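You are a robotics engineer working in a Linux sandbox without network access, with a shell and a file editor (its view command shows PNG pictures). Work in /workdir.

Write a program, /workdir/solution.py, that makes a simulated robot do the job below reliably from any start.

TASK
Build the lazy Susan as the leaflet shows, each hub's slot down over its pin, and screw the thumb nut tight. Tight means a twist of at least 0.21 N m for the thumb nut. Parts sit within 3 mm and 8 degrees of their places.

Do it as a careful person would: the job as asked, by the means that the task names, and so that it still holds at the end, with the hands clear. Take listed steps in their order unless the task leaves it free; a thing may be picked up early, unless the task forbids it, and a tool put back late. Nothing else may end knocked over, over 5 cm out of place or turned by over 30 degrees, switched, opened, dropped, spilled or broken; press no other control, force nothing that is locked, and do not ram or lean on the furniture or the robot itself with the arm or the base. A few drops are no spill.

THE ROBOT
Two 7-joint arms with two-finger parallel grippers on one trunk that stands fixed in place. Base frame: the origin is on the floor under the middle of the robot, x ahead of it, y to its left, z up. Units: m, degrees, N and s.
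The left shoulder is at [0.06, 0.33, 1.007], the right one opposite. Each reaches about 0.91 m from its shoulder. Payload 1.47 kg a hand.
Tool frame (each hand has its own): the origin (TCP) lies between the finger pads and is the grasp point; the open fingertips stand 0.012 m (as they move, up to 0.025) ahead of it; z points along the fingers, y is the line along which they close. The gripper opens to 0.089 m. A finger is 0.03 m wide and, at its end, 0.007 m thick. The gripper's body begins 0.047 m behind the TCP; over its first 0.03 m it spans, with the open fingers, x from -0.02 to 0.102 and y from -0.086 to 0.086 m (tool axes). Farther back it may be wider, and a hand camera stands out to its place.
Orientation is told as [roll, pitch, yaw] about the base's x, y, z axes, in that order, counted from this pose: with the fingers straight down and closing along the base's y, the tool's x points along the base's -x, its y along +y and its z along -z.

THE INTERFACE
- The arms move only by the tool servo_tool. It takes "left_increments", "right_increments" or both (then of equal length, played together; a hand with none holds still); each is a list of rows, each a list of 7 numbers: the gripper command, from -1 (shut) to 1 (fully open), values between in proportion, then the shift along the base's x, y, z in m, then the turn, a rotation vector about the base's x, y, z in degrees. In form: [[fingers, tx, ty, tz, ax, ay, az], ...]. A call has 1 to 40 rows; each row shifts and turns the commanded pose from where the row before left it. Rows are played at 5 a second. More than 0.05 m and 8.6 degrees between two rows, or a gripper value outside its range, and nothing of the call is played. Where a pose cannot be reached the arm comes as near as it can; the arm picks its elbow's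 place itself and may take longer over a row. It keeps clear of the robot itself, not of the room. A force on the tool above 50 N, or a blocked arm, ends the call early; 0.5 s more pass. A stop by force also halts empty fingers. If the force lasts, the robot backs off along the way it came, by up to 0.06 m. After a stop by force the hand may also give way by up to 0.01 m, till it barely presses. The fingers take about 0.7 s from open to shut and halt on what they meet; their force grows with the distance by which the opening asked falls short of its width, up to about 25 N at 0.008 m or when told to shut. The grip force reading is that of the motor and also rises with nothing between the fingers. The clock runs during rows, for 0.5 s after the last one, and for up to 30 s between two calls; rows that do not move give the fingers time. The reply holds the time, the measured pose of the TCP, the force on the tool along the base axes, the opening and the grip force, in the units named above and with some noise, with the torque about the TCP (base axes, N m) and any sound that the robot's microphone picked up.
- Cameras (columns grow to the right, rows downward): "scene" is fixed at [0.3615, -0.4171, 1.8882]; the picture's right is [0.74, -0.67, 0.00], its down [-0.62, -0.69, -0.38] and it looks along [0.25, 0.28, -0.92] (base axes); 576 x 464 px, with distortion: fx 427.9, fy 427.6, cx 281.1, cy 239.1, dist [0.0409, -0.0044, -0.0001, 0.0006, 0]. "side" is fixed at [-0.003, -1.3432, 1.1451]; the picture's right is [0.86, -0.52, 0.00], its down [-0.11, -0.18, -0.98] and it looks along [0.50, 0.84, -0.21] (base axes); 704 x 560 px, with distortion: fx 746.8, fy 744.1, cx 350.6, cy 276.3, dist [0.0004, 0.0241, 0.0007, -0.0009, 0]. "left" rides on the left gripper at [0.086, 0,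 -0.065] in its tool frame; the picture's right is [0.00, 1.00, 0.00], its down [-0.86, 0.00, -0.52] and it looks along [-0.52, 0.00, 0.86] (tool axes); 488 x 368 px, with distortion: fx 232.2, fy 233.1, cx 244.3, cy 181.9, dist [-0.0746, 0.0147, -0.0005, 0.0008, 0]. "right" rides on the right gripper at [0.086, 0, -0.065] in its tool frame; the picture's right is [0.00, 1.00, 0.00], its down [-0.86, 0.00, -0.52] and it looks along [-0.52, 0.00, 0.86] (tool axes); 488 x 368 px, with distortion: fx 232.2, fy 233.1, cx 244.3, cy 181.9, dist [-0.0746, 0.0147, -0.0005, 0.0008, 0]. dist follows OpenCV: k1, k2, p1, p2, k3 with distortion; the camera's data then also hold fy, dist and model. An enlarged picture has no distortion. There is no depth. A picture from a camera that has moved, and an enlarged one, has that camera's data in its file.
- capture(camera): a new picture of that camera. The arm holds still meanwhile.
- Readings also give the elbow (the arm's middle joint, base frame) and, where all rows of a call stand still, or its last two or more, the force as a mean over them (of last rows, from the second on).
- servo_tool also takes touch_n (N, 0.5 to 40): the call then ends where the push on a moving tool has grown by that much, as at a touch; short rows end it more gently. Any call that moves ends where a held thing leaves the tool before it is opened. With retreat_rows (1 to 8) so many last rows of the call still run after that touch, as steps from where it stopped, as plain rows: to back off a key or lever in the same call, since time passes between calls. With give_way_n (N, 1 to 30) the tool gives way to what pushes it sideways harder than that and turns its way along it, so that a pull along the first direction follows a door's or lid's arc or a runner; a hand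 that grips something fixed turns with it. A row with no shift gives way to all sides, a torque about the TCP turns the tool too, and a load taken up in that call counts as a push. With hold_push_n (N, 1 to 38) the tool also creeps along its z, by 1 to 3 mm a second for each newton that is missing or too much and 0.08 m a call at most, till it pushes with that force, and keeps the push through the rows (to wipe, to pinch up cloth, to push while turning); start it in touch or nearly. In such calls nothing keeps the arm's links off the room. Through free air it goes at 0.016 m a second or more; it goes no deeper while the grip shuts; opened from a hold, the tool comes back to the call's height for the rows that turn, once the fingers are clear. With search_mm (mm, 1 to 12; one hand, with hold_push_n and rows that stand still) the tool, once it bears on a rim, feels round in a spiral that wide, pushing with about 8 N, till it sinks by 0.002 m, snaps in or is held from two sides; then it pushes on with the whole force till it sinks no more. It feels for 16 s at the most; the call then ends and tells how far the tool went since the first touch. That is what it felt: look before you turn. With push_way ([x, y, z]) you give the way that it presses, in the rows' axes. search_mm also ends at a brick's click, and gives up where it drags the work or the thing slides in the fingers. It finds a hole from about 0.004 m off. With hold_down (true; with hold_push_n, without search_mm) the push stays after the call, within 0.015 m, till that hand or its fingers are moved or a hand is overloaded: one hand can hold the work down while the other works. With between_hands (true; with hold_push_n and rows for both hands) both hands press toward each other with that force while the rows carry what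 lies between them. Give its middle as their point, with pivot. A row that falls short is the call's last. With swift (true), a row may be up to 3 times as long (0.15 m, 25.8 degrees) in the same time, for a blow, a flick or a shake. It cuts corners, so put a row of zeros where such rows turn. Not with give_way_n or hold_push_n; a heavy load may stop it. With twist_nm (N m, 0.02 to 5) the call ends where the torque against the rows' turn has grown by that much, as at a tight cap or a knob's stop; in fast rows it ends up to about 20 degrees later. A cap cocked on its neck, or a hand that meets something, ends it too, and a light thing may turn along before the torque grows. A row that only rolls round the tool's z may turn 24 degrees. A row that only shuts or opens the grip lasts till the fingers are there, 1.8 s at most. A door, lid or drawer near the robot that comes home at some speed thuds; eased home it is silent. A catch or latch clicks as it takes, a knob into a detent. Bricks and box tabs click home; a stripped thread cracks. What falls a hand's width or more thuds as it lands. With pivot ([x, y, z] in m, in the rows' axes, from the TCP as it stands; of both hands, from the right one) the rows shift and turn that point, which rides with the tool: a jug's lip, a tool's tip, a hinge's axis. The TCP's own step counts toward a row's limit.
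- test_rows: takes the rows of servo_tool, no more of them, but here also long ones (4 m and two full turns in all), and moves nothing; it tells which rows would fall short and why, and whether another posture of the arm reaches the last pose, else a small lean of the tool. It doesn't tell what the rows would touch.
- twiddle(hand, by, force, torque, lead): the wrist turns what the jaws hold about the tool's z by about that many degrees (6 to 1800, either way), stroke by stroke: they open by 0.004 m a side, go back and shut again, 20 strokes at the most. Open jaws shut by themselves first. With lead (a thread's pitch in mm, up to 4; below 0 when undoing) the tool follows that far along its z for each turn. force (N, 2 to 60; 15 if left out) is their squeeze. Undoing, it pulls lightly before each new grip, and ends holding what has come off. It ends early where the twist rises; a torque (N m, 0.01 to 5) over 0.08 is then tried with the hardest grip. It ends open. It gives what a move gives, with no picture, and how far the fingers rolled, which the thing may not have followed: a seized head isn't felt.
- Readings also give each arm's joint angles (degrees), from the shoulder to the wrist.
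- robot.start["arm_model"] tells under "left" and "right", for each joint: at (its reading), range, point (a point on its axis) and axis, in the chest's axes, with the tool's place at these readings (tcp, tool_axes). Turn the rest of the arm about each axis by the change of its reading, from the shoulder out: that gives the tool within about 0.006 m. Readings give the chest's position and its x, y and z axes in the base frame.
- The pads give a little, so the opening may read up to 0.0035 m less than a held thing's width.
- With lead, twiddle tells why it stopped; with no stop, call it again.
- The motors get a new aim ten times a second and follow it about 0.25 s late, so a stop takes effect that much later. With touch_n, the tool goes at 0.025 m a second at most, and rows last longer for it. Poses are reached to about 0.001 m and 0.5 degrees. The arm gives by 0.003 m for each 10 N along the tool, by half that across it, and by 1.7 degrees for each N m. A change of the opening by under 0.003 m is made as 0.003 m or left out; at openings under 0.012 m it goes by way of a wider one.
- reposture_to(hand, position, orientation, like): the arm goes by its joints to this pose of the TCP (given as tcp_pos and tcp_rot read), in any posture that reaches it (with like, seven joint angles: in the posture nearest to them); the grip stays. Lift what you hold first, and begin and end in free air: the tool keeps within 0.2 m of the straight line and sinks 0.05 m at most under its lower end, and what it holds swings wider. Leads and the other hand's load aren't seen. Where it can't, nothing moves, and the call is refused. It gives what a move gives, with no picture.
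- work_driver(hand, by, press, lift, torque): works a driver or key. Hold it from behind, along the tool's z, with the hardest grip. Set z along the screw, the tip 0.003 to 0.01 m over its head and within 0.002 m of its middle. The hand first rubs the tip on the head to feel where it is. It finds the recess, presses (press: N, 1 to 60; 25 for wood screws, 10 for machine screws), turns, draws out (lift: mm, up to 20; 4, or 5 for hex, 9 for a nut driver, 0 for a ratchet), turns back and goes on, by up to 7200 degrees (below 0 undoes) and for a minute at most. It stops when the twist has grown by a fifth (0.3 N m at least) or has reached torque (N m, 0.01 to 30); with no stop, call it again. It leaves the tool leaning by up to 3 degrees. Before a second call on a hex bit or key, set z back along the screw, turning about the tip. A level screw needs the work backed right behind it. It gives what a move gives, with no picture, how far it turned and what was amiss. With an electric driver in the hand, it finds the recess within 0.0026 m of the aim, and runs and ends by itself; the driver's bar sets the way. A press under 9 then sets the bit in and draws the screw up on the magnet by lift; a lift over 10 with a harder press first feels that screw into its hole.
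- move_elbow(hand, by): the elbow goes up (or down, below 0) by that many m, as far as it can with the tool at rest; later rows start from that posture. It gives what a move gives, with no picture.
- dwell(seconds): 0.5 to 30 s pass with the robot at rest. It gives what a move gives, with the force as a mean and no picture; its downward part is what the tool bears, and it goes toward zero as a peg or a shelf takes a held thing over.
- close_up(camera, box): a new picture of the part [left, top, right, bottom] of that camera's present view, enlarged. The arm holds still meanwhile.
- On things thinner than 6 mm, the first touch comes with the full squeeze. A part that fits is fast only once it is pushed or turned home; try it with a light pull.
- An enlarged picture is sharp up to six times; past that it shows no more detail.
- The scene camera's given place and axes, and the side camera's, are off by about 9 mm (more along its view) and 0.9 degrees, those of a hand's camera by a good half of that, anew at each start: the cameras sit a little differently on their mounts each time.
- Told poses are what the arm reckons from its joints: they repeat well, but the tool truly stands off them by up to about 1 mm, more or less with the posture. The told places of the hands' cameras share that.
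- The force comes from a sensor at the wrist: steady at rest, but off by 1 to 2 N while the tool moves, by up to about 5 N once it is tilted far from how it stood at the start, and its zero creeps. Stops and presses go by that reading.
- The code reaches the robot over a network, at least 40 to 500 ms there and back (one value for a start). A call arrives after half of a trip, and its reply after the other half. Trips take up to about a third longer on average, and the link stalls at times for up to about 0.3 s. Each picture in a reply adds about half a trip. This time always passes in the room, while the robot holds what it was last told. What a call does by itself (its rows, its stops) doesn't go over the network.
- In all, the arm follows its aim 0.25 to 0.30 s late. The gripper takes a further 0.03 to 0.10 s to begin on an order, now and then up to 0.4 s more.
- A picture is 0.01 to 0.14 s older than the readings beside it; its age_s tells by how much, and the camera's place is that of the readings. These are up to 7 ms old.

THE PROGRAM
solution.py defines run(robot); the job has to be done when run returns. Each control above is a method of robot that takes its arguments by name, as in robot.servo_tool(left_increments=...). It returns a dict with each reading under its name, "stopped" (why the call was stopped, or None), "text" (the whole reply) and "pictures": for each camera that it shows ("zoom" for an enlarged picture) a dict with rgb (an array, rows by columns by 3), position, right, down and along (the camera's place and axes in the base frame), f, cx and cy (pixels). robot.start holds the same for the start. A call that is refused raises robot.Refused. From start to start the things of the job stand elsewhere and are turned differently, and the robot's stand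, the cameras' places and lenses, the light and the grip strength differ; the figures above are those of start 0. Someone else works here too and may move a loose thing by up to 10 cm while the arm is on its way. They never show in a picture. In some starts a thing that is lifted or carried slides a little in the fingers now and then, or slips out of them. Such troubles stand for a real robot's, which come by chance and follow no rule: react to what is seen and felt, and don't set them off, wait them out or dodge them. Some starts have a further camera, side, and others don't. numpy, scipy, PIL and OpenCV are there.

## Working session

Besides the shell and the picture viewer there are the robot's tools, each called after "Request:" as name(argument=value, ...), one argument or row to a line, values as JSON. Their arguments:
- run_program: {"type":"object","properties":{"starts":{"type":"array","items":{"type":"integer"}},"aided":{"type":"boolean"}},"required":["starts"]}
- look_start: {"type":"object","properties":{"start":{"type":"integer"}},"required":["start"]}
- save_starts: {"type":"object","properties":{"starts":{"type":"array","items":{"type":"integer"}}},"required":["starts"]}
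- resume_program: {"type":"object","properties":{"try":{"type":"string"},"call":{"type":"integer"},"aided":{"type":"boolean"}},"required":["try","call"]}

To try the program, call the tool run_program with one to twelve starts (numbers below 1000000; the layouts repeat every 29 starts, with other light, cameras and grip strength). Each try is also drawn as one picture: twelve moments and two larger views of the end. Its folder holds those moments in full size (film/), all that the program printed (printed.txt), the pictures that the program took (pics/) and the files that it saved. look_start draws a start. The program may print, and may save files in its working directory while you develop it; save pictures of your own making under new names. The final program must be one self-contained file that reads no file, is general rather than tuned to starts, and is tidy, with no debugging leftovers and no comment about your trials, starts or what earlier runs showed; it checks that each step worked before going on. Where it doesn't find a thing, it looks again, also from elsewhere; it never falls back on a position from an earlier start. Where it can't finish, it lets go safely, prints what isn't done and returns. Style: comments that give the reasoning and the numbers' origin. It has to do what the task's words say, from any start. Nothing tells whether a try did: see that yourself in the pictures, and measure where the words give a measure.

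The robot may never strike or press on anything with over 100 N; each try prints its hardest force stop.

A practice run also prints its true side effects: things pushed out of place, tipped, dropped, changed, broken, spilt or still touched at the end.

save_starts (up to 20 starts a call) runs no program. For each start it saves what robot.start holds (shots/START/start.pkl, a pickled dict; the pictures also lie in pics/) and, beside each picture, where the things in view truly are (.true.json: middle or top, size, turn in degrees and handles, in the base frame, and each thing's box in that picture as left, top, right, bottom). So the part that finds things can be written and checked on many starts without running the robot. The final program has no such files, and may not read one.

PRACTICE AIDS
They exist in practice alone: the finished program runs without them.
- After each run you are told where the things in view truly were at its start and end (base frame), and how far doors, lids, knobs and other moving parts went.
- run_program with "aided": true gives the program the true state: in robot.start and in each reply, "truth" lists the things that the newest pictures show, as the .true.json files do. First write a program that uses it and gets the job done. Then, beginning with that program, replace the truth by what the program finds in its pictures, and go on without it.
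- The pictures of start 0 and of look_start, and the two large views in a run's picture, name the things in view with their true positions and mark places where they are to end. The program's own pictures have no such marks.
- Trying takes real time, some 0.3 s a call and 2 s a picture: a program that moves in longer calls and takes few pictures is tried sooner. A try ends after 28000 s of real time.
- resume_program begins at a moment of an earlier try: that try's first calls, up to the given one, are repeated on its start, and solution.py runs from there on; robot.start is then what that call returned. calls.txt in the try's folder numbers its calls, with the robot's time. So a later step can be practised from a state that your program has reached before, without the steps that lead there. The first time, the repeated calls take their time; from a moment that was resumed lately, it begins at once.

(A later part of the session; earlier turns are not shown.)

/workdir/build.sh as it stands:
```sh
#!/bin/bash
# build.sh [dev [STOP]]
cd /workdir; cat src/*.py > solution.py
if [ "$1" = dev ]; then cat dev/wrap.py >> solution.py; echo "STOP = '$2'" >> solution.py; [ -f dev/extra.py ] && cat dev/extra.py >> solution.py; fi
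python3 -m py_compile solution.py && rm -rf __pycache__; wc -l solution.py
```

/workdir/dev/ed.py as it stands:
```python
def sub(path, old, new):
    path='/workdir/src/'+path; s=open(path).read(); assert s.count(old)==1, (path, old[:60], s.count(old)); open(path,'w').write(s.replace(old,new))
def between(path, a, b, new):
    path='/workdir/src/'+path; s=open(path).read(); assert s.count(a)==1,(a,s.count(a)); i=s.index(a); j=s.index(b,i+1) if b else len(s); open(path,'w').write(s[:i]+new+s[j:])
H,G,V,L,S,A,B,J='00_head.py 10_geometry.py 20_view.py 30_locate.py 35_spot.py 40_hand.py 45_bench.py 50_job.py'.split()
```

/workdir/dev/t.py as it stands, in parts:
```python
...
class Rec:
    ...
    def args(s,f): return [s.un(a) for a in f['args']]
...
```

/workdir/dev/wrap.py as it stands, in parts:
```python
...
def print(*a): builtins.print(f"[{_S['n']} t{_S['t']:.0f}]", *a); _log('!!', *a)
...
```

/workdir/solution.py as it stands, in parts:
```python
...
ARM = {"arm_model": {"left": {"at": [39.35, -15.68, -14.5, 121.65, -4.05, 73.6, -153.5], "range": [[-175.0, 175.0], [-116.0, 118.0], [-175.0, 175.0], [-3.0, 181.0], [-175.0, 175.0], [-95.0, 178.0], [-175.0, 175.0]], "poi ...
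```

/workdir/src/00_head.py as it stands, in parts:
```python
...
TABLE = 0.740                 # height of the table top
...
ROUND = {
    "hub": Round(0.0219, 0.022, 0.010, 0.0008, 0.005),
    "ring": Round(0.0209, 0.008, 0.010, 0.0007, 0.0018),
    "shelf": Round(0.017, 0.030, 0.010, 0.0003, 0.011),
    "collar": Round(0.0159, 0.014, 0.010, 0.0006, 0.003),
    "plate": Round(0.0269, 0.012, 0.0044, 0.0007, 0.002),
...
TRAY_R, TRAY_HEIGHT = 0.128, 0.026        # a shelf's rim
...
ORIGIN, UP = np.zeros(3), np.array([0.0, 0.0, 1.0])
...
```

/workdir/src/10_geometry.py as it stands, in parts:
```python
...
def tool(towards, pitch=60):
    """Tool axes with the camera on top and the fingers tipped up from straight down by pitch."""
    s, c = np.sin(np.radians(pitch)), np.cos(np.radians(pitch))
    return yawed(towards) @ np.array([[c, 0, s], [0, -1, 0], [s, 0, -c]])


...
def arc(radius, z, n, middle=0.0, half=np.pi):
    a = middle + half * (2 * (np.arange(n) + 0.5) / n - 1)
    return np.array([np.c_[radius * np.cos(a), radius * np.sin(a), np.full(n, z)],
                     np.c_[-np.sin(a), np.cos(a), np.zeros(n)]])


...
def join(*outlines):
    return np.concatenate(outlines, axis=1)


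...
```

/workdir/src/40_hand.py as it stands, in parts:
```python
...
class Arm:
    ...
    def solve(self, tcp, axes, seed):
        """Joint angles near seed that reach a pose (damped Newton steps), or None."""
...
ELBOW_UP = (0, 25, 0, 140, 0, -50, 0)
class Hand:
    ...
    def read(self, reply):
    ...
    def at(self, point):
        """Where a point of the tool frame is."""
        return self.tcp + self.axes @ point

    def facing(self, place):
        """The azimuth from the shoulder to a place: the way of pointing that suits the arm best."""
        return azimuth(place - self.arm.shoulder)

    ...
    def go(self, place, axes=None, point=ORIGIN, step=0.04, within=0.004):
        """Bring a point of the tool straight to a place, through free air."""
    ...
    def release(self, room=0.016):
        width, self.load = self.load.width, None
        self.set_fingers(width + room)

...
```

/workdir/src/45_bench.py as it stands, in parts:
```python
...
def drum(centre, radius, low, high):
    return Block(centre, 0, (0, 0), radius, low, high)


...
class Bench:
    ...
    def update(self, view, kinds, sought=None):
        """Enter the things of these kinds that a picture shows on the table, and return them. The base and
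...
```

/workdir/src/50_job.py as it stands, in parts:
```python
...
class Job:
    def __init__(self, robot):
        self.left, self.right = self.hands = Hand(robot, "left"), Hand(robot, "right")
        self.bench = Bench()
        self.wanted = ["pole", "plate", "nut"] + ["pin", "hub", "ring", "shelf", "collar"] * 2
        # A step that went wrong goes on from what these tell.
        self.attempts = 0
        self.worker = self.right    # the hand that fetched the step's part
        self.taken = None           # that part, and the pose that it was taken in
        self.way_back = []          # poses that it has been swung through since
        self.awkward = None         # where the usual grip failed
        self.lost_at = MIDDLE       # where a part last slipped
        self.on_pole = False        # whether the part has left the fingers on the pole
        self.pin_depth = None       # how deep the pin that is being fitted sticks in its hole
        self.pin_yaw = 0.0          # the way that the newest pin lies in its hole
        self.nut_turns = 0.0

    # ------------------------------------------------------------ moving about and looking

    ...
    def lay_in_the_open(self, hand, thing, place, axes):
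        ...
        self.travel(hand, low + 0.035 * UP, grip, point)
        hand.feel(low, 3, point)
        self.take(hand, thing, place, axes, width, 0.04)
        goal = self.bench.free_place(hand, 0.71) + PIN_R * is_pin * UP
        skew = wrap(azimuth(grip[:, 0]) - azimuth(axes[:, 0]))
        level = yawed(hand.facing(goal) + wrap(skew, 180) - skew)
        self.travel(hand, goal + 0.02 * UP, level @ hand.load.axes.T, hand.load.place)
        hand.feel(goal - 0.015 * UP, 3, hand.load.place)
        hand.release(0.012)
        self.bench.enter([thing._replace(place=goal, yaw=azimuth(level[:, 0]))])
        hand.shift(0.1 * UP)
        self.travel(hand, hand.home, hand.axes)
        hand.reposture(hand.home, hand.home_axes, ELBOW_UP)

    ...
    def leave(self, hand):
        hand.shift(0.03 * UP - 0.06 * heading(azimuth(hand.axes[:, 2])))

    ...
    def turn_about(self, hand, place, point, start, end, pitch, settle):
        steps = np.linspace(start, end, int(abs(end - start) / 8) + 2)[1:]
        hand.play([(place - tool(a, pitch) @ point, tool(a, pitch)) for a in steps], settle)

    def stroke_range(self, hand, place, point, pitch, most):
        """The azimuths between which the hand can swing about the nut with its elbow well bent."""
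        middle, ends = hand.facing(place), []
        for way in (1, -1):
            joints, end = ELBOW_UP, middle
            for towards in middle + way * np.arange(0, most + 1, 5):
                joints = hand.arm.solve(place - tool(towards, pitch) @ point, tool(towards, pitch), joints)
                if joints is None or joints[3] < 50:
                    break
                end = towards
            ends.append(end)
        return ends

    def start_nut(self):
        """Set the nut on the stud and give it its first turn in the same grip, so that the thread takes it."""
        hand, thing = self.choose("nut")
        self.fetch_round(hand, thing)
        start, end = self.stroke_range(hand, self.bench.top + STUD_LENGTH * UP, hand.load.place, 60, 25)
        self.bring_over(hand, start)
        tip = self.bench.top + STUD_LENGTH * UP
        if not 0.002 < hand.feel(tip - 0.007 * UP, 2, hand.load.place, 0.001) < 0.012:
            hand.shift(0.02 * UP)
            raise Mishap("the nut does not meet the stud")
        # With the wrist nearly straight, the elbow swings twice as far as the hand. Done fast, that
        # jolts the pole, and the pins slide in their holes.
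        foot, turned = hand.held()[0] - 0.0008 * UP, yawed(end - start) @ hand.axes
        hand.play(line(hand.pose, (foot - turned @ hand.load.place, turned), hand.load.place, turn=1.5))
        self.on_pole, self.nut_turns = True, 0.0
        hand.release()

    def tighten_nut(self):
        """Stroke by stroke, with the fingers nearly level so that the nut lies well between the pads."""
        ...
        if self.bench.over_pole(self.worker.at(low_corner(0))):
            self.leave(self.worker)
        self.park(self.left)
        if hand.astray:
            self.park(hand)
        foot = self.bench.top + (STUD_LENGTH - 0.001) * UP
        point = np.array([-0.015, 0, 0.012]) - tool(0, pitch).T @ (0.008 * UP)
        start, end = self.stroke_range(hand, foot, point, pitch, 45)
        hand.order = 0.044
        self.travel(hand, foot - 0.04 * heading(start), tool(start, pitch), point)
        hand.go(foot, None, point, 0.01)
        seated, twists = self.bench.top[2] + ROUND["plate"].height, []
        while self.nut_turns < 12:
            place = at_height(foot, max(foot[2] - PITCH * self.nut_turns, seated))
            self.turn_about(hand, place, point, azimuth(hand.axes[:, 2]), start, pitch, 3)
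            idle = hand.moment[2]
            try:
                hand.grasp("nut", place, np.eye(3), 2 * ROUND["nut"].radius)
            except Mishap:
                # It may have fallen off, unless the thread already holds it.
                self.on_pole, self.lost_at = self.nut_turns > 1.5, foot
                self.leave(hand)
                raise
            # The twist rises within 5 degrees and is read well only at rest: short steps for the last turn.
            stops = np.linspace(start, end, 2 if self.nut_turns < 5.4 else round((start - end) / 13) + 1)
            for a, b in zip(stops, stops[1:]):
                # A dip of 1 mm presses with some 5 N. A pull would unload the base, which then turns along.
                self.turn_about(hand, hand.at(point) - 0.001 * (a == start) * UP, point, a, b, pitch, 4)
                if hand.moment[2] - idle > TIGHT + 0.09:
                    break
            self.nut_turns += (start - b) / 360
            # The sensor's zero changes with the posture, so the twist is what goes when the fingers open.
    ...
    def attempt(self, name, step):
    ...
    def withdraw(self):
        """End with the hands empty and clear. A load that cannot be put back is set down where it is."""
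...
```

```bash
cd /workdir/dev; python3 - <<'E'
from ed import *
sub(J,"""        self.nut_turns = 0.0

""","""        self.nut_turns, self.nut_missed = 0.0, False

""")
sub(J,"int(abs(end - start) / 8) + 2)[1:]","int(abs(end - start) / 5) + 2)[1:]")
between(J,'''        """The azimuths between which the hand can swing''',"    def start_nut",'''        """The azimuths between which the hand can swing about the nut with its elbow bent by 80 degrees.
        With less, the joints race for each degree of swing, and the hand strays from its arc."""
        middle, ends = hand.facing(place), []
        for way in (1, -1):
            joints, end = ELBOW_UP, middle
            for towards in middle + way * np.arange(0, most + 1, 2.5):
                joints = hand.arm.solve(place - tool(towards, pitch) @ point, tool(towards, pitch), joints)
                if joints is None or joints[3] < 80:
                    break
                end = towards
            ends.append(end)
        return ends

''')
sub(J,"""        hand.order = 0.044
""","""        room = 0.03     # between the nut and the open fingers as they swing back
        hand.order = 2 * ROUND["nut"].radius + room
""")
sub(J,"""            idle = hand.moment[2]
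""","""            if np.linalg.norm(hand.at(point) - place) > 0.003:
                hand.go(place, None, point, 0.01)
            idle = hand.moment[2]
""")
sub(J,"""                # It may have fallen off, unless the thread already holds it.
                self.on_pole, self.lost_at = self.nut_turns > 1.5, foot
                self.leave(hand)
                raise
""","""                # Missed twice running, it has fallen off, unless the thread already holds it.
                self.on_pole, self.lost_at = self.nut_turns > 1.5 or not self.nut_missed, foot
                self.nut_missed = True
                self.leave(hand)
                raise
            self.nut_missed = False
""")
sub(J,"""            hand.release(0.012)
            twists""","""            hand.release(room)
            twists""")
E
cd ..; sed -n '/def tighten_nut/,/def fit_nut/p' src/50_job.py; cat > dev/extra.py <<'E'
_run0 = _run
def _run(robot):
    for k, v in ARM.items(): robot.start.setdefault(k, v)
    r = robot.dwell(seconds=0.5); robot.start.update({k: v for k, v in r.items() if k.startswith(('left_', 'right_'))})
    job = Job(robot); b = job.bench
    b.socket, b.yaw, b.top = np.array([0.8025, -0.0845, 0.782]), 6, np.array([0.8041, -0.0849, 1.0067])
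    b.stack = [drum(ORIGIN, 0.012, TABLE, 1.028), drum(ORIGIN, TRAY_R, 0.826, 0.852), drum(ORIGIN, TRAY_R, 0.941, 0.967), drum(ORIGIN, 0.027, 1.007, 1.019)]
    def step(): job.tighten_nut()
    job.attempt('nut', step); job.withdraw()
E
tail -2 dev/extra.basemoved >> dev/extra.py; ./build.sh dev ""
```

```text
    def tighten_nut(self):
        """Stroke by stroke, with the fingers nearly level so that the nut lies well between the pads."""
        hand, pitch = self.right, 82
        if self.bench.over_pole(self.worker.at(low_corner(0))):
            self.leave(self.worker)
        self.park(self.left)
        if hand.astray:
            self.park(hand)
        foot = self.bench.top + (STUD_LENGTH - 0.001) * UP
        point = np.array([-0.015, 0, 0.012]) - tool(0, pitch).T @ (0.008 * UP)
        start, end = self.stroke_range(hand, foot, point, pitch, 45)
        room = 0.03     # between the nut and the open fingers as they swing back
        hand.order = 2 * ROUND["nut"].radius + room
        self.travel(hand, foot - 0.04 * heading(start), tool(start, pitch), point)
        hand.go(foot, None, point, 0.01)
        seated, twists = self.bench.top[2] + ROUND["plate"].height, []
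        while self.nut_turns < 12:
            place = at_height(foot, max(foot[2] - PITCH * self.nut_turns, seated))
            self.turn_about(hand, place, point, azimuth(hand.axes[:, 2]), start, pitch, 3)
            if np.linalg.norm(hand.at(point) - place) > 0.003:
                hand.go(place, None, point, 0.01)
            idle = hand.moment[2]
            try:
                hand.grasp("nut", place, np.eye(3), 2 * ROUND["nut"].radius)
            except Mishap:
                # Missed twice running, it has fallen off, unless the thread already holds it.
                self.on_pole, self.lost_at = self.nut_turns > 1.5 or not self.nut_missed, foot
                self.nut_missed = True
                self.leave(hand)
                raise
            self.nut_missed = False
            # The twist rises within 5 degrees and is read well only at rest: short steps for the last turn.
            stops = np.linspace(start, end, 2 if self.nut_turns < 5.4 else round((start - end) / 13) + 1)
            for a, b in zip(stops, stops[1:]):
                # A dip of 1 mm presses with some 5 N. A pull would unload the base, which then turns along.
                self.turn_about(hand, hand.at(point) - 0.001 * (a == start) * UP, point, a, b, pitch, 4)
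                if hand.moment[2] - idle > TIGHT + 0.09:
                    break
            self.nut_turns += (start - b) / 360
            # The sensor's zero changes with the posture, so the twist is what goes when the fingers open.
            loaded = hand.moment[2]
            hand.release(room)
            twists.append(loaded - hand.moment[2])
            # It is read to 0.015 N m. Weak fingers slip early; then the mean of three strokes has to do.
            if twists[-1] > TIGHT + 0.05 or sum(twists[-3:]) / 3 > TIGHT + 0.015:
                self.leave(hand)
                # The stud stands 8.8 mm out of the plate, which is 7 turns less the thread's lead-in.
                if self.nut_turns < 4.5:
                    raise Unfinished("the thumb nut binds before it is down")
                print(f"The thumb nut took {twists[-1]:.2f} N m.")
                return
        raise Unfinished("the thumb nut does not come tight")

    def fit_nut(self):
2167 solution.py
```

Request:
resume_program(
  try="060_start127",
  call=393,
  aided=true,
)

```text
start 127: the program ran to its end; ended at 1249 s after 220 calls; force stops 0; side effects: none; picture: runs/064_start127/film.png
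truly, at the start (base frame, m): carousel base middle [0.802, -0.084, 0.761], turned -84.0 degrees; carousel pole middle [0.574, -0.121, 0.759], turned 7.0 degrees; shelf pin middle [0.736, 0.078, 0.757], turned -61.0 degrees; shelf hub middle [0.562, 0.084, 0.751], turned -109.0 degrees; bearing ring middle [0.591, 0.207, 0.744], turned -75.0 degrees; carousel shelf middle [0.772, 0.258, 0.755], turned -92.0 degrees; shelf collar middle [0.559, 0.143, 0.747], turned -90.0 degrees; shelf pin middle [0.666, -0.284, 0.757], turned -109.0 degrees; shelf hub middle [0.655, -0.366, 0.751], turned -87.0 degrees; bearing ring middle [0.558, -0.312, 0.744], turned -99.0 degrees; carousel shelf middle [0.866, -0.373, 0.755], turned -100.0 degrees; shelf collar middle [0.557, -0.474, 0.747], turned -61.0 degrees; pivot plate middle [0.578, 0.389, 0.746], turned -79.0 degrees; thumb nut middle [0.555, -0.578, 0.747], turned -58.0 degrees; pole rest middle [0.574, -0.121, 0.749], turned -83.0 degrees; pin rest middle [0.666, -0.284, 0.748], turned -109.0 degrees
truly, at the end (base frame, m): carousel base middle [0.802, -0.084, 0.761], turned -84.0 degrees; carousel pole middle [0.802, -0.084, 0.892], turned 93.0 degrees; shelf pin middle [0.803, -0.084, 0.801], turned -87.0 degrees; shelf hub middle [0.803, -0.085, 0.807], turned -87.0 degrees; bearing ring middle [0.802, -0.085, 0.937], turned -102.0 degrees; carousel shelf middle [0.802, -0.084, 0.956], turned -118.0 degrees; shelf collar middle [0.802, -0.084, 0.863], turned -102.0 degrees; shelf pin middle [0.802, -0.084, 0.916], turned -87.0 degrees; shelf hub middle [0.802, -0.085, 0.922], turned -88.0 degrees; bearing ring middle [0.803, -0.085, 0.822], turned -86.0 degrees; carousel shelf middle [0.803, -0.084, 0.841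], turned -81.0 degrees; shelf collar middle [0.802, -0.084, 0.978], turned -28.0 degrees; pivot plate middle [0.802, -0.084, 1.013], turned -117.0 degrees; thumb nut middle [0.802, -0.084, 1.026], turned -14.0 degrees; pin rest middle [0.666, -0.285, 0.748], turned -109.0 degrees; pin rest middle [0.735, 0.076, 0.748], turned -61.0 degrees
[219 t1245] The thumb nut took 0.35 N m.
calls 220 time 1249 cpu 3
```

```bash
cd /workdir; cat > dev/k9.py <<'E'
import sys,re,numpy as np
for d in sys.argv[1:]:
    L=open(f'/workdir/runs/{d}/log.txt').read().split('== ')[-1].split('\n')
    o=[];F=[]
    for l in L:
        m=re.match(r'(\d+) t\d+ serv r (\d+) \[([^]]*)\] az(-?\d+) F \[([^]]*)\] M (\S+) o (\S+) \[([^]]*)\]',l)
        if m and int(m[2])>=9:
            j=m[8].split(); f=[float(x) for x in m[5].split(',')]; o.append(f'{j[2]}/{j[3]}/{j[4]}'); F.append(f)
    print(d,len(o),' '.join(o[6::7])); F=np.array(F); print('  F range',F.min(0),F.max(0))
E
python3 dev/k9.py 064_start127; tail -22 runs/064_start127/log.txt | cut -c1-150
```

```text
064_start127 98 23/78/-66 -20/82/58 31/80/-67 -14/82/56 34/80/-68 -14/83/55 33/81/-65 -14/82/56 33/80/-67 -14/82/56 31/80/-67 -16/82/56 32/80/-67 -19/157/-3
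  F range [-2.  -0.8 -0.8] [-0.5  0.5  2.2]
200 t1206 serv r 3 [ 0.7944 -0.0843  1.043 ] az-2 F [-1.7, 0.2, -0.3] M -0.02 o 0.0612 [ 41  48 -14  82  57 -37 -34]  
201 t1209 serv r 12 [ 0.7965 -0.0914  1.0439] az41 F [-1.2, 0.2, -0.2] M -0.14 o 0.0612 [-16  53  32  80 -66 -31  29]  
202 t1211 serv r 3 [ 0.7965 -0.0914  1.0438] az41 F [-1.2, 0.2, -0.2] M -0.13 o 0.0316 [-16  53  32  80 -66 -31  30]  
203 t1213 serv r 7 [ 0.7949 -0.089   1.0435] az26 F [-1.3, 0.5, 1.8] M -0.1 o 0.0316 [  3  41  14  96 -19 -38   4]  
204 t1215 serv r 7 [ 0.7943 -0.0871  1.0437] az12 F [-1.5, 0.4, 2.0] M -0.05 o 0.0316 [ 23  40   0  96  16 -39 -12]  
205 t1217 serv r 7 [ 0.7942 -0.0848  1.0431] az-2 F [-2.1, -0.4, 0.9] M -0.08 o 0.0316 [ 41  48 -14  82  56 -37 -33]  
206 t1218 serv r 3 [ 0.7943 -0.0848  1.0431] az-2 F [-1.5, 0.4, -0.3] M -0.04 o 0.0616 [ 41  48 -14  82  56 -37 -32]  
207 t1222 serv r 12 [ 0.7963 -0.0908  1.0436] az41 F [-1.2, 0.2, -0.2] M -0.13 o 0.0616 [-16  53  32  80 -66 -31  28]  
208 t1223 serv r 3 [ 0.7964 -0.0909  1.0435] az41 F [-1.1, 0.2, -0.2] M -0.13 o 0.0308 [-16  53  32  80 -66 -31  28]  
209 t1225 serv r 7 [ 0.7952 -0.0889  1.0432] az27 F [-0.6, 0.2, 1.2] M -0.09 o 0.0308 [  3  42  14  95 -20 -37   5]  
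210 t1227 serv r 7 [ 0.7945 -0.0863  1.0429] az12 F [-2.4, -0.1, 0.9] M -0.08 o 0.0308 [ 23  40   0  96  16 -39 -12]  
211 t1229 serv r 7 [ 0.7939 -0.0843  1.0426] az-2 F [-1.5, -0.3, -0.2] M 0.04 o 0.0308 [ 41  48 -14  82  56 -37 -33]  
212 t1231 serv r 3 [ 0.7939 -0.0843  1.0426] az-2 F [-1.5, 0.4, -0.5] M -0.04 o 0.0608 [ 41  48 -14  82  56 -38 -32]  
213 t1234 serv r 12 [ 0.7966 -0.0918  1.0439] az40 F [-0.9, 0.3, -0.4] M -0.11 o 0.0608 [-16  52  31  81 -65 -31  28]  
214 t1236 serv r 3 [ 0.7965 -0.0917  1.0439] az40 F [-1.1, 0.3, -0.3] M -0.09 o 0.0316 [-16  52  31  81 -65 -31  28]  
215 t1238 serv r 7 [ 0.7956 -0.0892  1.0437] az27 F [-1.7, 0.4, 2.0] M 0.06 o 0.0316 [  2  42  14  95 -20 -37   5]  
216 t1240 serv r 7 [ 0.7949 -0.0868  1.0431] az12 F [-1.2, 0.3, 2.8] M 0.09 o 0.0308 [ 23  41   0  95  16 -39 -12]  
217 t1242 serv r 7 [ 0.7952 -0.0842  1.043 ] az-1 F [-1.6, -0.3, -0.3] M 0.34 o 0.0308 [ 41  48 -14  82  56 -37 -33]  
218 t1244 serv r 3 [ 0.7948 -0.0846  1.043 ] az-2 F [-1.8, 0.2, -0.6] M -0.01 o 0.0616 [ 41  48 -14  82  57 -37 -33]  
219 t1245 serv r 4 [ 0.7348 -0.0829  1.0728] az-2 F [-1.6, 0.1, -0.5] M 0.0 o 0.0616 [ 45  36 -12  97  56 -43 -33]  
!! The thumb nut took 0.35 N m.
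220 t1249 serv r 14 [ 0.5492 -0.441   0.89  ] az-13 F [-1.4, 0.2, -0.5] M 0.02 o 0.0616 [  5  16 -19 157  -3 -53   6]  
```

```bash
cd /workdir; mv dev/extra.py dev/extra.nut; ./build.sh; cat src/20_view.py; python3 - <<'E'
import ast,re,collections
src=open('/workdir/solution.py').read(); t=ast.parse(src)
defs=set()
for n in ast.walk(t):
    if isinstance(n,(ast.FunctionDef,ast.ClassDef)): defs.add(n.name)
for n in t.body:
    if isinstance(n,ast.Assign):
        for x in ast.walk(n):
            if isinstance(x,ast.Name) and isinstance(x.ctx,ast.Store): defs.add(x.id)
    if isinstance(n,(ast.Import,ast.ImportFrom)):
        for a in n.names: defs.add(a.asname or a.name)
used=collections.Counter()
for n in ast.walk(t):
    if isinstance(n,ast.Name) and isinstance(n.ctx,ast.Load): used[n.id]+=1
    if isinstance(n,ast.Attribute) and isinstance(n.ctx,ast.Load): used[n.attr]+=1
print('unused',[d for d in defs if not used[d]])
st={n.attr for n in ast.walk(t) if isinstance(n,ast.Attribute) and isinstance(n.ctx,ast.Store)}
print('attrs never read',[a for a in st if not used[a]])
for f in ast.walk(t):
    if isinstance(f,ast.FunctionDef):
        ld={n.id for n in ast.walk(f) if isinstance(n,ast.Name) and isinstance(n.ctx,ast.Load)}
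        s={n.id for n in ast.walk(f) if isinstance(n,ast.Name) and isinstance(n.ctx,ast.Store)}|{a.arg for a in f.args.args}
        if s-ld-{'_','self'}: print(f.name,s-ld-{'_','self'})
print('long',[(i+1,len(l)) for i,l in enumerate(src.split('\n')) if len(l)>135])
print(re.findall(r'.*\b(?:trial|tried|earlier run|start \d|debug|open\().*',src))
E
```

```text
2052 solution.py

# ---------------------------------------------------------------- pictures

def edge_field(image, sigma):
    """Each pixel's edge direction as (cos, sin) of the doubled angle, so that light on dark counts like
    dark on light. Its length nears 1 from a step of some 10 grey levels on, whatever the exposure."""
    smooth = cv2.GaussianBlur(image, (0, 0), sigma)
    gx, gy = (cv2.Sobel(smooth, cv2.CV_32F, dx, 1 - dx, scale=sigma / 8) for dx in (1, 0))
    xx, yy, xy = (gx * gx).mean(2), (gy * gy).mean(2), (gx * gy).mean(2)
    return np.array([xx - yy, 2 * xy]) / (xx + yy + 2.5 ** 2)


Edges = namedtuple("Edges", "pixels across weight visible")


class View:
    """One picture of a hand's camera, with the tool's pose and the fingers' opening at that moment.

    mount is what the camera's given data are off by: shift and turn in tool axes, and focal scale.
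    """

    def __init__(self, picture, opening, mount):
        self.image = picture["rgb"].astype(np.float32)
        self.smooth = cv2.GaussianBlur(self.image, (0, 0), 0.8)
        self.size = np.array(self.image.shape[1::-1])
        self.given_focal = np.array([picture["f"], picture.get("fy", picture["f"])])
        self.centre = np.array([picture["cx"], picture["cy"]]) - 0.5   # given from the first pixel's corner
        self.lens = np.array(picture.get("dist", np.zeros(5)), float)
        u, _, v = np.linalg.svd(np.array([picture["right"], picture["down"], picture["along"]], float))
        self.tool_axes = (u @ v).T @ CAMERA_AXES
        self.tcp = np.array(picture["position"]) - self.tool_axes @ CAMERA_AT
        self.opening = opening
        self.fields = {}
        self.set_mount(mount)
        self.clear = np.pad(np.ones(self.size[::-1] - 6, np.uint8), 3)
        self.hide_finger(self, 1)
        self.hide_finger(self, -1)

    def set_mount(self, mount):
        self.eye = self.tcp + self.tool_axes @ (CAMERA_AT + mount[:3])
        self.axes = CAMERA_AXES @ rotation(mount[3:6]).T @ self.tool_axes.T
        self.focal = self.given_focal * (1 + mount[6])

    def project(self, points):
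        q = (np.asarray(points) - self.eye) @ self.axes.T
        depth = np.maximum(q[..., 2], 1e-3)
        x, y = q[..., 0] / depth, q[..., 1] / depth
        k1, k2, p1, p2, k3 = self.lens
        r2 = x * x + y * y
        k = 1 + r2 * (k1 + r2 * (k2 + r2 * k3))
        bent = [x * k + 2 * p1 * x * y + p2 * (r2 + 2 * x * x), y * k + p1 * (r2 + 2 * y * y) + 2 * p2 * x * y]
        return np.stack(bent, -1) * self.focal + self.centre

    def pixels(self, length, point):
        """How many pixels a length spans at that point."""
        return length * self.focal[0] / max((point - self.eye) @ self.axes[2], 0.01)

    def behind(self, point, z):
        """The place at the height z that is seen where point is."""
        return self.eye + (point - self.eye) * (z - self.eye[2]) / (point[2] - self.eye[2])

    def hide(self, corners):
        """Mark where a convex body is in the picture, so that its edges are not taken for a part's."""
        pixels = np.clip(self.project(corners), -5000, 5000)
        cv2.fillConvexPoly(self.clear, cv2.convexHull(pixels.round().astype(np.int32)), 0)

    def hide_finger(self, owner, side):
        """owner is a view of the hand to which the finger belongs."""
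        tip, w = fingertip(owner.opening), owner.opening / 2
        for half, section in FINGER_BLOCKS:
            corners = np.array([[x, side * (w + y), tip + z] for x in (half, -half) for y, z in section])
            self.hide(corners @ owner.tool_axes.T + owner.tcp)

    def lookup(self, array, pixels):
        index = np.clip(pixels.round(), 0, self.size - 1).astype(int)
        return array[..., index[..., 1], index[..., 0]]

    def colours(self, pixels):
        flat = np.clip(pixels, -9, 9999).astype(np.float32).reshape(len(pixels), -1, 2)
        found = cv2.remap(self.smooth, flat[..., 0], flat[..., 1], cv2.INTER_LINEAR, borderMode=cv2.BORDER_REPLICATE)
        return found.reshape(*pixels.shape[:-1], 3)

    def table_colour(self):
        """Most things are greyer than the brown table, and the tan board is brighter."""
        points = np.stack(np.meshgrid(*np.linspace(AREA[0], AREA[1], 120).T, [TABLE]), -1).reshape(-1, 3)
        rays, pixels = points - self.eye, self.project(points)
        seen = (rays @ self.axes[2] > 0.5 * np.linalg.norm(rays, axis=1)) & (self.lookup(self.clear, pixels) > 0)
        colours = self.colours(pixels[seen]) + 1 if seen.sum() > 20 else self.smooth.reshape(-1, 3) + 1
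        redness = colours[:, 0] / colours[:, 2]
        brown = colours[redness >= 0.8 * np.percentile(redness, 80)]
        return np.median(brown[brown.sum(1) <= np.percentile(brown.sum(1), 60)], 0)

    def trace(self, outline):
        """An outline's pixels, and the unit vectors along it in the picture."""
        pixels = self.project(outline[0])
        along = self.project(outline[0] + 1e-4 * outline[1]) - pixels
        return pixels, along / (np.linalg.norm(along, axis=1)[:, None] + 1e-12)

    def search(self, outline, reach, step):
        """Slide an outline over the picture, by up to reach in steps of step (both in m at its
        distance): the best shift in pixels, and its score, which is near 1 where edges run along
        all that is seen of it and near 0 on mere texture."""
        stride = max(1, round(self.pixels(step, outline[0].mean(0))))
        if stride not in self.fields:
            self.fields[stride] = edge_field(self.image, max(0.8, 0.7 * stride))
        steps = max(1, round(self.pixels(reach, outline[0].mean(0)) / stride))
        shifts = np.mgrid[-steps:steps + 1, -steps:steps + 1].reshape(2, -1).T
        pixels, along = self.trace(outline)
        wanted = np.array([along[:, 1] ** 2 - along[:, 0] ** 2, -2 * along[:, 0] * along[:, 1]])
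        moved = pixels + stride * shifts[:, None]
        clear = self.lookup(self.clear, moved)
        scores = ((self.lookup(self.fields[stride], moved) * wanted[:, None]).sum(0) * clear).sum(1)
        # Of two like matches the nearer one wins.
        scores *= (1 - 0.1 * (shifts ** 2).sum(1) / steps ** 2) / np.maximum(clear.sum(1), 0.6 * len(pixels))
        return stride * shifts[scores.argmax()], scores.max()

    def edges(self, outline, reach, shift=0):
        """For each point of an outline, the nearest clear edge within reach pixels across it."""
        pixels, along = self.trace(outline)
        pixels = pixels + shift
        across = np.c_[along[:, 1], -along[:, 0]]
        offsets = np.arange(-reach - 1.5, reach + 1.51, 0.5)
        patch = (pixels[:, None, None] + offsets[:, None, None] * across[:, None, None]
                 + np.arange(-2, 3)[:, None] * along[:, None, None])
        profile = self.colours(patch).mean(2)
        slope = np.linalg.norm(profile[:, 2:] - profile[:, :-2], axis=2)
        before, here, after, offsets = slope[:, :-2], slope[:, 1:-1], slope[:, 2:], offsets[2:-2]
        merit = ((here >= after) & (here > before)) * np.minimum(here, 25)
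        merit = merit * np.exp(-0.5 * (offsets / (0.8 * reach + 0.5)) ** 2)
        best = (np.arange(len(pixels)), merit.argmax(1))
        a, b, c = before[best], here[best], after[best]
        found = pixels + across * (offsets[best[1]] + 0.25 * (a - c) / np.minimum(a - 2 * b + c, -1e-6))[:, None]
        visible = self.lookup(self.clear, pixels) * self.lookup(self.clear, found)
        return Edges(found, across, visible * (merit[best] > 1.5) * np.minimum(b / 8, 1), visible)


def locate(views, model, starts, spread, reach, step=0.0007, drift=0.0):
    """Adjust a model's numbers till its outlines, model(numbers, view), lie on the edges in all views.

    Of the starts the one is taken whose outlines are best found within reach (m); spread tells how far
    each number may be from it, and drift how far the later views' places may be off against the first's.
    Returns the numbers and, for each outline, the least share of it that has an edge in a view.
    """
    tried = [[view.search(outline, reach, step) for view in views for outline in model(np.array(start, float), view)]
             for start in starts]
    best = int(np.argmax([sum(score for _, score in found) for found in tried]))
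    start, n = np.array(starts[best], float), len(spread)
    shifts, change = [shift for shift, _ in tried[best]], np.zeros(n + 3 * (len(views) - 1))

    def outlines(change):
        offsets = np.r_[0, 0, 0, drift * change[n:]].reshape(-1, 3)
        return ((view, placed(outline, offset)) for view, offset in zip(views, offsets)
                for outline in model(start + change[:n] * spread, view))

    def misfits(change):
        return np.concatenate([((view.project(outline[0]) - e.pixels) * e.across).sum(1)
                               for (view, outline), e in zip(outlines(change), edges)])

    for band in (5, 5, 3, 2, 2):
        edges = [view.edges(outline, band, shift) for (view, outline), shift in zip(outlines(change), shifts)]
        weight = np.concatenate([e.weight for e in edges]) ** 2
        misfit = misfits(change)
        slopes = np.array([(misfits(change + 0.01 * one) - misfit) / 0.01 for one in np.eye(len(change))]).T
        before = change
        # Least squares in which far edges count less and less: some belong to reflections or other
        # things. Neighbouring points err alike, so the start is given the weight of four of them.
        for noise in (20, 5, 2, 1, 1) if np.any(shifts) else [band / 4] * 4:
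            trusted = slopes.T * weight / (noise ** 2 + (misfit + slopes @ (change - before)) ** 2)
            prior = 4 / max(noise, 1) ** 2 * np.eye(len(change))
            change = np.linalg.solve(trusted @ slopes + prior, trusted @ (slopes @ before - misfit))
        shifts = np.zeros((len(shifts), 2))
    fits = np.split((np.abs(misfits(change)) < 1.5) & (weight > 0.06), np.cumsum([len(e.weight) for e in edges])[:-1])
    shares = [fit.sum() / max(e.visible.sum(), 0.5 * len(fit)) for fit, e in zip(fits, edges)]
    return start + change[:n] * spread, np.reshape(shares, (len(views), -1)).min(0)

unused ['FINGER_THICKNESS', 'run']
attrs never read []
long [(626, 136), (627, 138), (630, 136), (649, 139), (969, 136), (1375, 142), (1628, 142), (1635, 138), (1676, 142)]
['    tried = [[view.search(outline, reach, step) for view in views for outline in model(np.array(start, float), view)]', '    best = int(np.argmax([sum(score for _, score in found) for found in tried]))', '    shifts, change = [shift for shift, _ in tried[best]], np.zeros(n + 3 * (len(views) - 1))']
```

```bash
cd /workdir; cat src/30_locate.py
```

```text
# ---------------------------------------------------------------- locating things

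def finger_outline(view):
    """The edges of both fingers that stand against the background; their tips are bevelled by 1.6 mm."""
    tip, w = fingertip(view.opening) - 0.0016, view.opening / 2 + 0.0001
    parts = []
    for s in (1, -1):
        inner, outer = s * w, s * (w + 0.0068)
        parts += [segment([-0.0142, inner, tip - 0.034], [-0.0142, inner, tip - 0.005], 20),
                  segment([-0.011, inner, tip], [0.010, inner, tip], 14),
                  segment([0.0164, outer, tip - 0.016], [0.0164, outer, tip - 0.005], 10),
                  segment([0.0164, inner + s * 0.003, tip - 0.0013], [0.0164, outer - s * 0.001, tip - 0.0013], 6)]
    return placed(join(*parts), view.tcp, view.tool_axes)


def base_outline(socket, yaw):
    board = rectangle(BASE_HALF, BASE_HALF, BASE_TOP - SOCKET_TOP, 12)
    return placed(join(board, rectangle(*SLOT_HALF, 0, 8), arc(SOCKET_R, 0, 32)), socket, yawed(yaw))


def calibrate_on_fingers(views):
    """The camera's mount, from the fingers in its pictures. That ties its place to the tool, but
    tells little about its turn. The given place may be 12 mm off."""
    def model(mount, view):
        view.set_mount(mount)
        return [finger_outline(view)]

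    for view in views:
        view.clear[3:-3, 3:-3] = 1
    starts = [np.r_[depth * CAMERA_AXES[2], np.zeros(4)] for depth in np.arange(-0.012, 0.013, 0.003)]
    mount, (share,) = locate(views, model, starts, [0.005] * 3 + [0.002] * 3 + [0.0005], 0.015)
    return mount, share


def locate_base(view, socket, yaw):
    """Seen from afar by an unchecked camera, the base may be 3 cm off. Slid that far, its outline
    fits only roughly, so a second pass follows."""
    def model(x, _):
        return [base_outline(at_height(x, SOCKET_TOP), np.degrees(x[2]))]

    x = np.r_[socket[:2], np.radians(yaw)]
    for reach, step in ((0.045, 0.003), (0.015, 0.0015)):
        starts = [x + np.radians(more) * UP for more in range(-12, 13, 3)]
        x, (share,) = locate([view], model, starts, [0.02, 0.02, 0.05], reach, step)
    return at_height(x, SOCKET_TOP), np.degrees(x[2]), share


def calibrate_on_base(views, socket, yaw):
    """The camera's mount and the socket's place and yaw, from pictures of it from several sides."""
    def model(x, view):
        view.set_mount(x[:7])
        return [finger_outline(view), base_outline(x[7:10], np.degrees(x[10]))]

    mount, _ = calibrate_on_fingers(views)
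    for view in views:
        view.set_mount(mount)
    socket, yaw, _ = max((locate_base(view, socket, yaw) for view in views), key=lambda fit: fit[2])
    x, shares = locate(views, model, [np.r_[mount, socket, np.radians(yaw)]],
                       [0.005] * 3 + [0.015] * 3 + [0.002, 0.01, 0.01, 0.0006, 0.05], 0.015, 0.0015)
    return x[:7], x[7:10], np.degrees(x[10]), shares.min()


def top_face(kind, foot):
    part = ROUND[kind]
    return placed(join(arc(part.radius, part.height - 0.0003, 48), arc(part.bore, part.height - part.bevel, 32)), foot)


def locate_lying(view, kind, foot):
    """A round part that stands level. It stands at foot's height unless another one fits clearly better,
    as when it has come down on something's edge."""
    def fit(z):
        top = view.behind(foot + ROUND[kind].height * UP, z + ROUND[kind].height)
        x, (share,) = locate([view], lambda x, v: [top_face(kind, at_height(x, z))], [top[:2]], [0.01, 0.01], 0.012)
        return at_height(x, z), share

    best = fit(foot[2])
    if best[1] < 0.8:
        other = max((fit(z) for z in foot[2] + np.arange(-0.012, 0.015, 0.003) if z > TABLE - 0.001), key=lambda f: f[1])
        best = other if other[1] > best[1] + 0.15 else best
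    return best


def held_outlines(kind, foot, axes, eye):
    """The top's edge with the bore's near edge, and the bore's lower edge across from it. The bore's
    far edge at the top is left out: it is faint, and easily mistaken for the lower one."""
    part = ROUND[kind]
    eye = axes.T @ (eye - foot)
    near = np.arctan2(eye[1], eye[0])
    top = join(arc(part.radius, part.height - 0.0003, 48), arc(part.bore, part.height - part.bevel, 16, near, 1.2))
    return [placed(outline, foot, axes) for outline in (top, arc(part.bore, part.bevel, 20, near + np.pi, 0.9))]


def locate_held(view, kind, foot, axes):
    """A round part between the pads. They fix it along the tool's y, but it may have slid or tipped in
    their plane. The camera looks almost along the bore, so only the bore's lower edge tells a tilt,
    and things seen through the bore can mimic that edge: a tilt is believed only where no such edge
    fits the part as it was taken, and another fits well."""
    middle = ROUND[kind].height * axes[:, 2]

    def pose(x):
        turn = rotation(x[3] * view.tool_axes[:, 1])
        return foot + view.tool_axes @ x[:3] + middle - turn @ middle, turn @ axes

    def fit(model, starts, tipping, reach):
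        return locate([view], lambda x, v: model(*pose(x), v.eye), starts, [0.002, 0.0005, 0.002, tipping], reach, 0.0004)

    level, (share,) = fit(lambda *at: held_outlines(kind, *at)[:1], [np.zeros(4)], 1e-4, 0.012)
    x, shares = fit(partial(held_outlines, kind), [level], 0.03, 0.0004)
    if shares[1] < 0.6:
        x, shares = fit(partial(held_outlines, kind), [[*level[:3], np.radians(tip)] for tip in range(-20, 21, 2)], 0.02, 0.0004)
    # A tilt is seen only to 1.5 degrees, and the bores' play takes up that much.
    return *pose(x if shares[1] >= 0.6 and abs(np.degrees(x[3])) > 2.5 else level), max(share, shares[0])


def locate_notch(view, foot):
    """Which way the slot under a standing hub runs: where its wall is darkest just over the table."""
    eye = view.eye - foot
    turns = azimuth(eye) + np.arange(-76, 76.1, 0.5)
    wall = np.array([[foot + ROUND["hub"].radius * heading(a) + z * UP for z in (0.002, 0.003, 0.004, 0.009, 0.011)] for a in turns])
    grey = view.colours(view.project(wall)).mean(2)
    darker = np.clip(1 - grey[:, :3].mean(1) / grey[:, 3:].mean(1), 0, 0.5)
    width = round(np.degrees(NOTCH_WIDTH / ROUND["hub"].radius) / 0.5)
    window = np.r_[-np.ones(8) / 16, np.ones(width) / width, -np.ones(8) / 16]
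    score = np.convolve(darker, window, "valid")
    return wrap(turns[score.argmax() + len(window) // 2], 180), score.max()


def shows_notch_on_top(view, foot):
    """Whether a hub lies upside down. The other round parts are alike both ways."""
    hub = ROUND["hub"]
    sides = join(*[segment(*[[x * r, y * NOTCH_WIDTH / 2, hub.height] for r in (hub.bore + 0.001, hub.radius - 0.002)], 10)
                   for x, y in product((1, -1), repeat=2)])
    return any(view.search(placed(sides, foot, yawed(yaw)), 0.0005, 0.0004)[1] > 0.4 for yaw in range(0, 180, 2))


def pin_axes(yaw, rise):
    """Axes with z along a pin, from its tail to its tip (radians)."""
    return rotation(yaw * UP) @ rotation([0, np.pi / 2 - rise, 0])


def pin_shaft(middle, axes, eye, back, front):
    return placed(flanks(axes.T @ (eye - middle), PIN_R, back, front, 14), middle, axes)


def pin_end(middle, axes, eye, end):
    """The pin's tail (end = -1) or tip (1), which is bevelled by 0.9 mm."""
    eye, z = axes.T @ (eye - middle), end * PIN_HALF
    faces_eye = (eye[2] - z) * end > 0
    rim = arc(PIN_R - 0.0009, z, 14, np.arctan2(eye[1], eye[0]) + np.pi * faces_eye, 1.2)
    return placed(join(flanks(eye, PIN_R, 0.76 * z, 0.95 * z, 7), rim), middle, axes)


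def lying_pin_outline(x, view):
    pin = x[:3], pin_axes(*x[3:]), view.eye
    return [join(pin_end(*pin, -1), pin_shaft(*pin, -0.0235, 0.0235), pin_end(*pin, 1))]


def locate_lying_pin(views, middle, yaw):
    """A pin that may lie at any height and lean on something, from two sides or more. The first picture
    tells the lines of sight to its ends, and the others how far along them the ends are.
    Returns its middle and axes, and the least share."""
    starts = [[*middle, np.radians(yaw + more), 0] for more in np.arange(-12, 13, 2)]
    x, _ = locate(views[:1], lying_pin_outline, starts, [0.01, 0.01, 0.01, 0.05, 0.001], 0.012, 0.0005)
    starts = []
    for lean in np.arange(-0.012, 0.013, 0.002):
        tail, tip = (views[0].behind(x[:3] + end * PIN_HALF * pin_axes(x[3], 0)[:, 2], x[2] + end * lean) for end in (-1, 1))
        starts.append([*(tail + tip) / 2, np.radians(azimuth(tip - tail)), np.arcsin(unit(tip - tail)[2])])
    x, shares = locate(views, lying_pin_outline, starts, [0.01, 0.01, 0.01, 0.05, 0.1], 0.01, 0.0005, drift=0.0002)
    # A slope is seen only to 4 degrees.
    return x[:3], pin_axes(x[3], x[4] * (abs(np.degrees(x[4])) > 4)), shares.min()


def relocate_pin(view, middle, axes):
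    """The same from one picture, with the pin's height and slope known."""
    start = [*middle, np.radians(azimuth(axes[:, 2])), np.arcsin(axes[2, 2])]
    x, (share,) = locate([view], lying_pin_outline, [start], [0.01, 0.01, 0.0003, 0.05, 0.001], 0.006, 0.0005)
    return x[:3], pin_axes(*x[3:]), share


def hole_outline(height, eye):
    """The mouth of a cross hole on the eye's side, in the pole's frame."""
    a = np.linspace(0, 2 * np.pi, 28, endpoint=False)
    y, z = HOLE_R * np.cos(a), HOLE_R * np.sin(a)
    x = np.sign(eye[0]) * np.sqrt(POLE_R ** 2 - y * y)
    directions = np.c_[y * z / x, -z, y]
    return np.array([np.c_[x, y, z + height], directions / np.linalg.norm(directions, axis=1)[:, None]])


def pole_at_hole(centre, yaw, eye):
    axes = rotation(yaw * UP)
    eye = axes.T @ (eye - centre)
    return placed(join(hole_outline(0, eye), flanks(eye, POLE_R, -0.012, 0.02, 14)), centre, axes)


def locate_pin_at_hole(own, other, hole, yaw, middle, axes):
    """A held pin and the hole before it, seen by the holding hand and by the other one.
    Returns the hole's middle and yaw, the pin's middle and axes, and the lesser share."""
    def pin(x):
        return middle + own.tool_axes @ x[4:7], rotation(own.tool_axes @ x[7:]) @ axes

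    def model(x, v):
        held = join(pin_shaft(*pin(x), v.eye, -0.0065, 0.0235), pin_end(*pin(x), v.eye, 1))
        return [pole_at_hole(x[:3], x[3], v.eye), held]

    other.hide_finger(own, np.sign((other.eye - own.tcp) @ own.tool_axes[:, 1]))
    starts = [np.r_[hole, np.radians(yaw), 0, 0, 0, 0, np.radians(tip), 0] for tip in (0, -5, 5, -10, 10, -16, 16)]
    x, shares = locate([own, other], model, starts, [0.003, 0.003, 0.001, 0.03, 0.004, 0.0004, 0.004, 0.004, 0.06, 0.004],
                       0.006, 0.0003, drift=0.0015)
    return x[:3], np.degrees(x[3]), *pin(x), shares.min()


def locate_pin_in_hole(views, hole, yaw, depth):
    """A pin that sticks in its hole by about depth. It hangs askew as far as its play lets it.
    Returns the hole's middle, the pin's middle and axes, and the least share."""
    def pin(x):
        mouth = x[:3] - POLE_R * heading(yaw) + (PIN_R - HOLE_R) * UP
        axes = pin_axes(x[4], x[5])
        return mouth + (x[3] - PIN_HALF) * axes[:, 2], axes

    def model(x, v):
        eye = yawed(-yaw) @ (v.eye - x[:3])
        pole = placed(join(flanks(eye, POLE_R, 0.004, 0.02, 12), hole_outline(0, eye)[:, 3:12]), x[:3], yawed(yaw))
        shaft = pin_shaft(*pin(x), v.eye, -0.019, PIN_HALF - x[3] - 0.0015)
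        return [pole, pin_end(*pin(x), v.eye, -1), pin_end(*pin(x), v.eye, 1) if depth > PIN_THROUGH else shaft]

    # The hole is 0.8 mm wider than the pin, and its mouth is chamfered.
    hanging = 0.0012 / depth if depth < PIN_HALF else 0
    starts = [[*hole, depth + more, np.radians(yaw + skew), hanging] for more in (0, -0.004, 0.004) for skew in (0, -4, 4)]
    x, shares = locate(views, model, starts, [0.001, 0.001, 0.0005, 0.004, 0.05, 0.05], 0.004, 0.0003, drift=0.0015)
    return x[:3], *pin(x), shares.min()


def tang_outline(eye):
    """The tang's edges that show, and the shoulder's, in the pole's frame."""
    (b, a), (sx, sy) = TANG_HALF, np.sign(eye[:2])
    corners = [(sx, 1), (sx, -1), (-sx if abs(eye[1]) > 0.35 * abs(eye[0]) else sx, sy)]
    parts = [segment([i * b, j * a, 0.002 - TANG_LENGTH], [i * b, j * a, -0.004], 12) for i, j in corners]
    parts.append(segment([sx * b, -0.85 * a, -TANG_LENGTH], [sx * b, 0.85 * a, -TANG_LENGTH], 14))
    return join(*parts, arc(POLE_R, 0, 14, np.arctan2(eye[1], eye[0]), 1.3))


def lying_axes(yaw):
    """The pole's axes as it is laid out, with its stud towards yaw (radians) and its tang on edge."""
    return rotation(yaw * UP) @ np.array([[0, 0, 1], [-1, 0, 0], [0, -1, 0]])


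def lying_pole_outlines(shoulder, axes, eye):
    """The shaft, the tang's end and the stud's end."""
    eye = axes.T @ (eye - shoulder)
    near, top = np.arctan2(eye[1], eye[0]), POLE_LENGTH
    stud = join(flanks(eye, STUD_R, top + 0.003, top + STUD_LENGTH - 0.002, 10), flanks(eye, POLE_R, top - 0.02, top - 0.002, 6),
                arc(STUD_R - 0.0005, top + STUD_LENGTH, 6, near, 1.0), arc(POLE_R - 0.0008, top, 12, near, 1.3))
    tang = join(tang_outline(eye), flanks(eye, POLE_R, 0.002, 0.02, 6))
    return [placed(outline, shoulder, axes) for outline in (flanks(eye, POLE_R, 0.02, top - 0.02, 30), tang, stud)]


def locate_lying_pole(view, middle, yaw, reach):
    """The pole with its stud towards about yaw. Returns the shaft's middle, the yaw, and the scores
    of the shaft, the tang's end and the stud's end."""
    def model(x, v):
        axes = lying_axes(x[2])
        return lying_pole_outlines(at_height(x, middle[2]) - POLE_LENGTH / 2 * axes[:, 2], axes, v.eye)

    # The long shaft is found first. The ends, which are easily mistaken, are then only slid along it.
    starts = [[*middle[:2], np.radians(yaw + more)] for more in (0, -1, 1, -2, 2, -3, 3)]
    x, _ = locate([view], lambda x, v: model(x, v)[:1], starts, [0.01, 0.01, 0.03], reach, 0.001)
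    starts = [x + along * heading(np.degrees(x[2])) for along in np.arange(-3 * reach, 3 * reach, 0.001)]
    x, _ = locate([view], model, starts, [0.003, 0.003, 0.005], 0.001, 0.001)
    return at_height(x, middle[2]), np.degrees(x[2]), np.array([view.search(o, 0.0005, 0.0005)[1] for o in model(x, view)])


def locate_tang(views, shoulder, axes, socket, yaw):
    """The held pole's lower end and the socket under it, from two sides.
    Returns the shoulder's place and the pole's axes, the socket's place and yaw, and the lesser share."""
    def model(x, v):
        turned = rotation(x[3:6]) @ axes
        eye = turned.T @ (v.eye - x[:3])
        pole = join(tang_outline(axes.T @ (v.eye - shoulder)), hole_outline(HOLE_HEIGHTS[0], eye), flanks(eye, POLE_R, 0.002, 0.04, 14))
        return [placed(pole, x[:3], turned), placed(join(rectangle(*SLOT_HALF, 0, 8), arc(SOCKET_R, 0, 32)), x[6:9], rotation(x[9] * UP))]

    starts = [np.r_[shoulder, 0, 0, np.radians(turn), socket, np.radians(yaw)] for turn in (0, -5, 5, -10, 10)]
    x, shares = locate(views, model, starts, [0.005] * 3 + [0.02, 0.02, 0.1] + [0.003, 0.003, 0.001, 0.01], 0.015, 0.0004, drift=0.0007)
    return x[:3], rotation(x[3:6]) @ axes, x[6:9], np.degrees(x[9]), shares.min()


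def dots_outline(yaw):
    """The pivot plate's four dots, in its own frame."""
    return join(*[placed(arc(DOT_R, ROUND["plate"].height + 0.0004, 16), DOT_CIRCLE * heading(yaw + a)) for a in (0, 90, 180, 270)])


def stud_outline(eye):
    """The stud's tip; the origin is in the pole's top face."""
    return join(arc(STUD_R - 0.001, STUD_LENGTH, 20), arc(STUD_R, STUD_LENGTH - 0.0015, 8, np.arctan2(eye[1], eye[0]), 1.2))


def locate_pole_top(view, top, bare):
    """Once the plate covers the top face, its dots stand in for that: its white rim hardly shows against the tray."""
    def model(x, v):
        eye = v.eye - x[:3]
        near = np.arctan2(eye[1], eye[0])
        below = [arc(POLE_R - 0.0016, 0, 24, near, 2.3), arc(POLE_R, -0.0015, 24, near, 2.3)] if bare else [dots_outline(np.degrees(x[3]))]
        return [placed(join(stud_outline(eye), *below), x[:3])]

    starts = [[*top, np.radians(yaw)] for yaw in ([0] if bare else range(0, 90, 3))]
    x, (share,) = locate([view], model, starts, [0.01, 0.01, 0.0004, 0.05], 0.015, 0.0005)
    return x[:3], share
```

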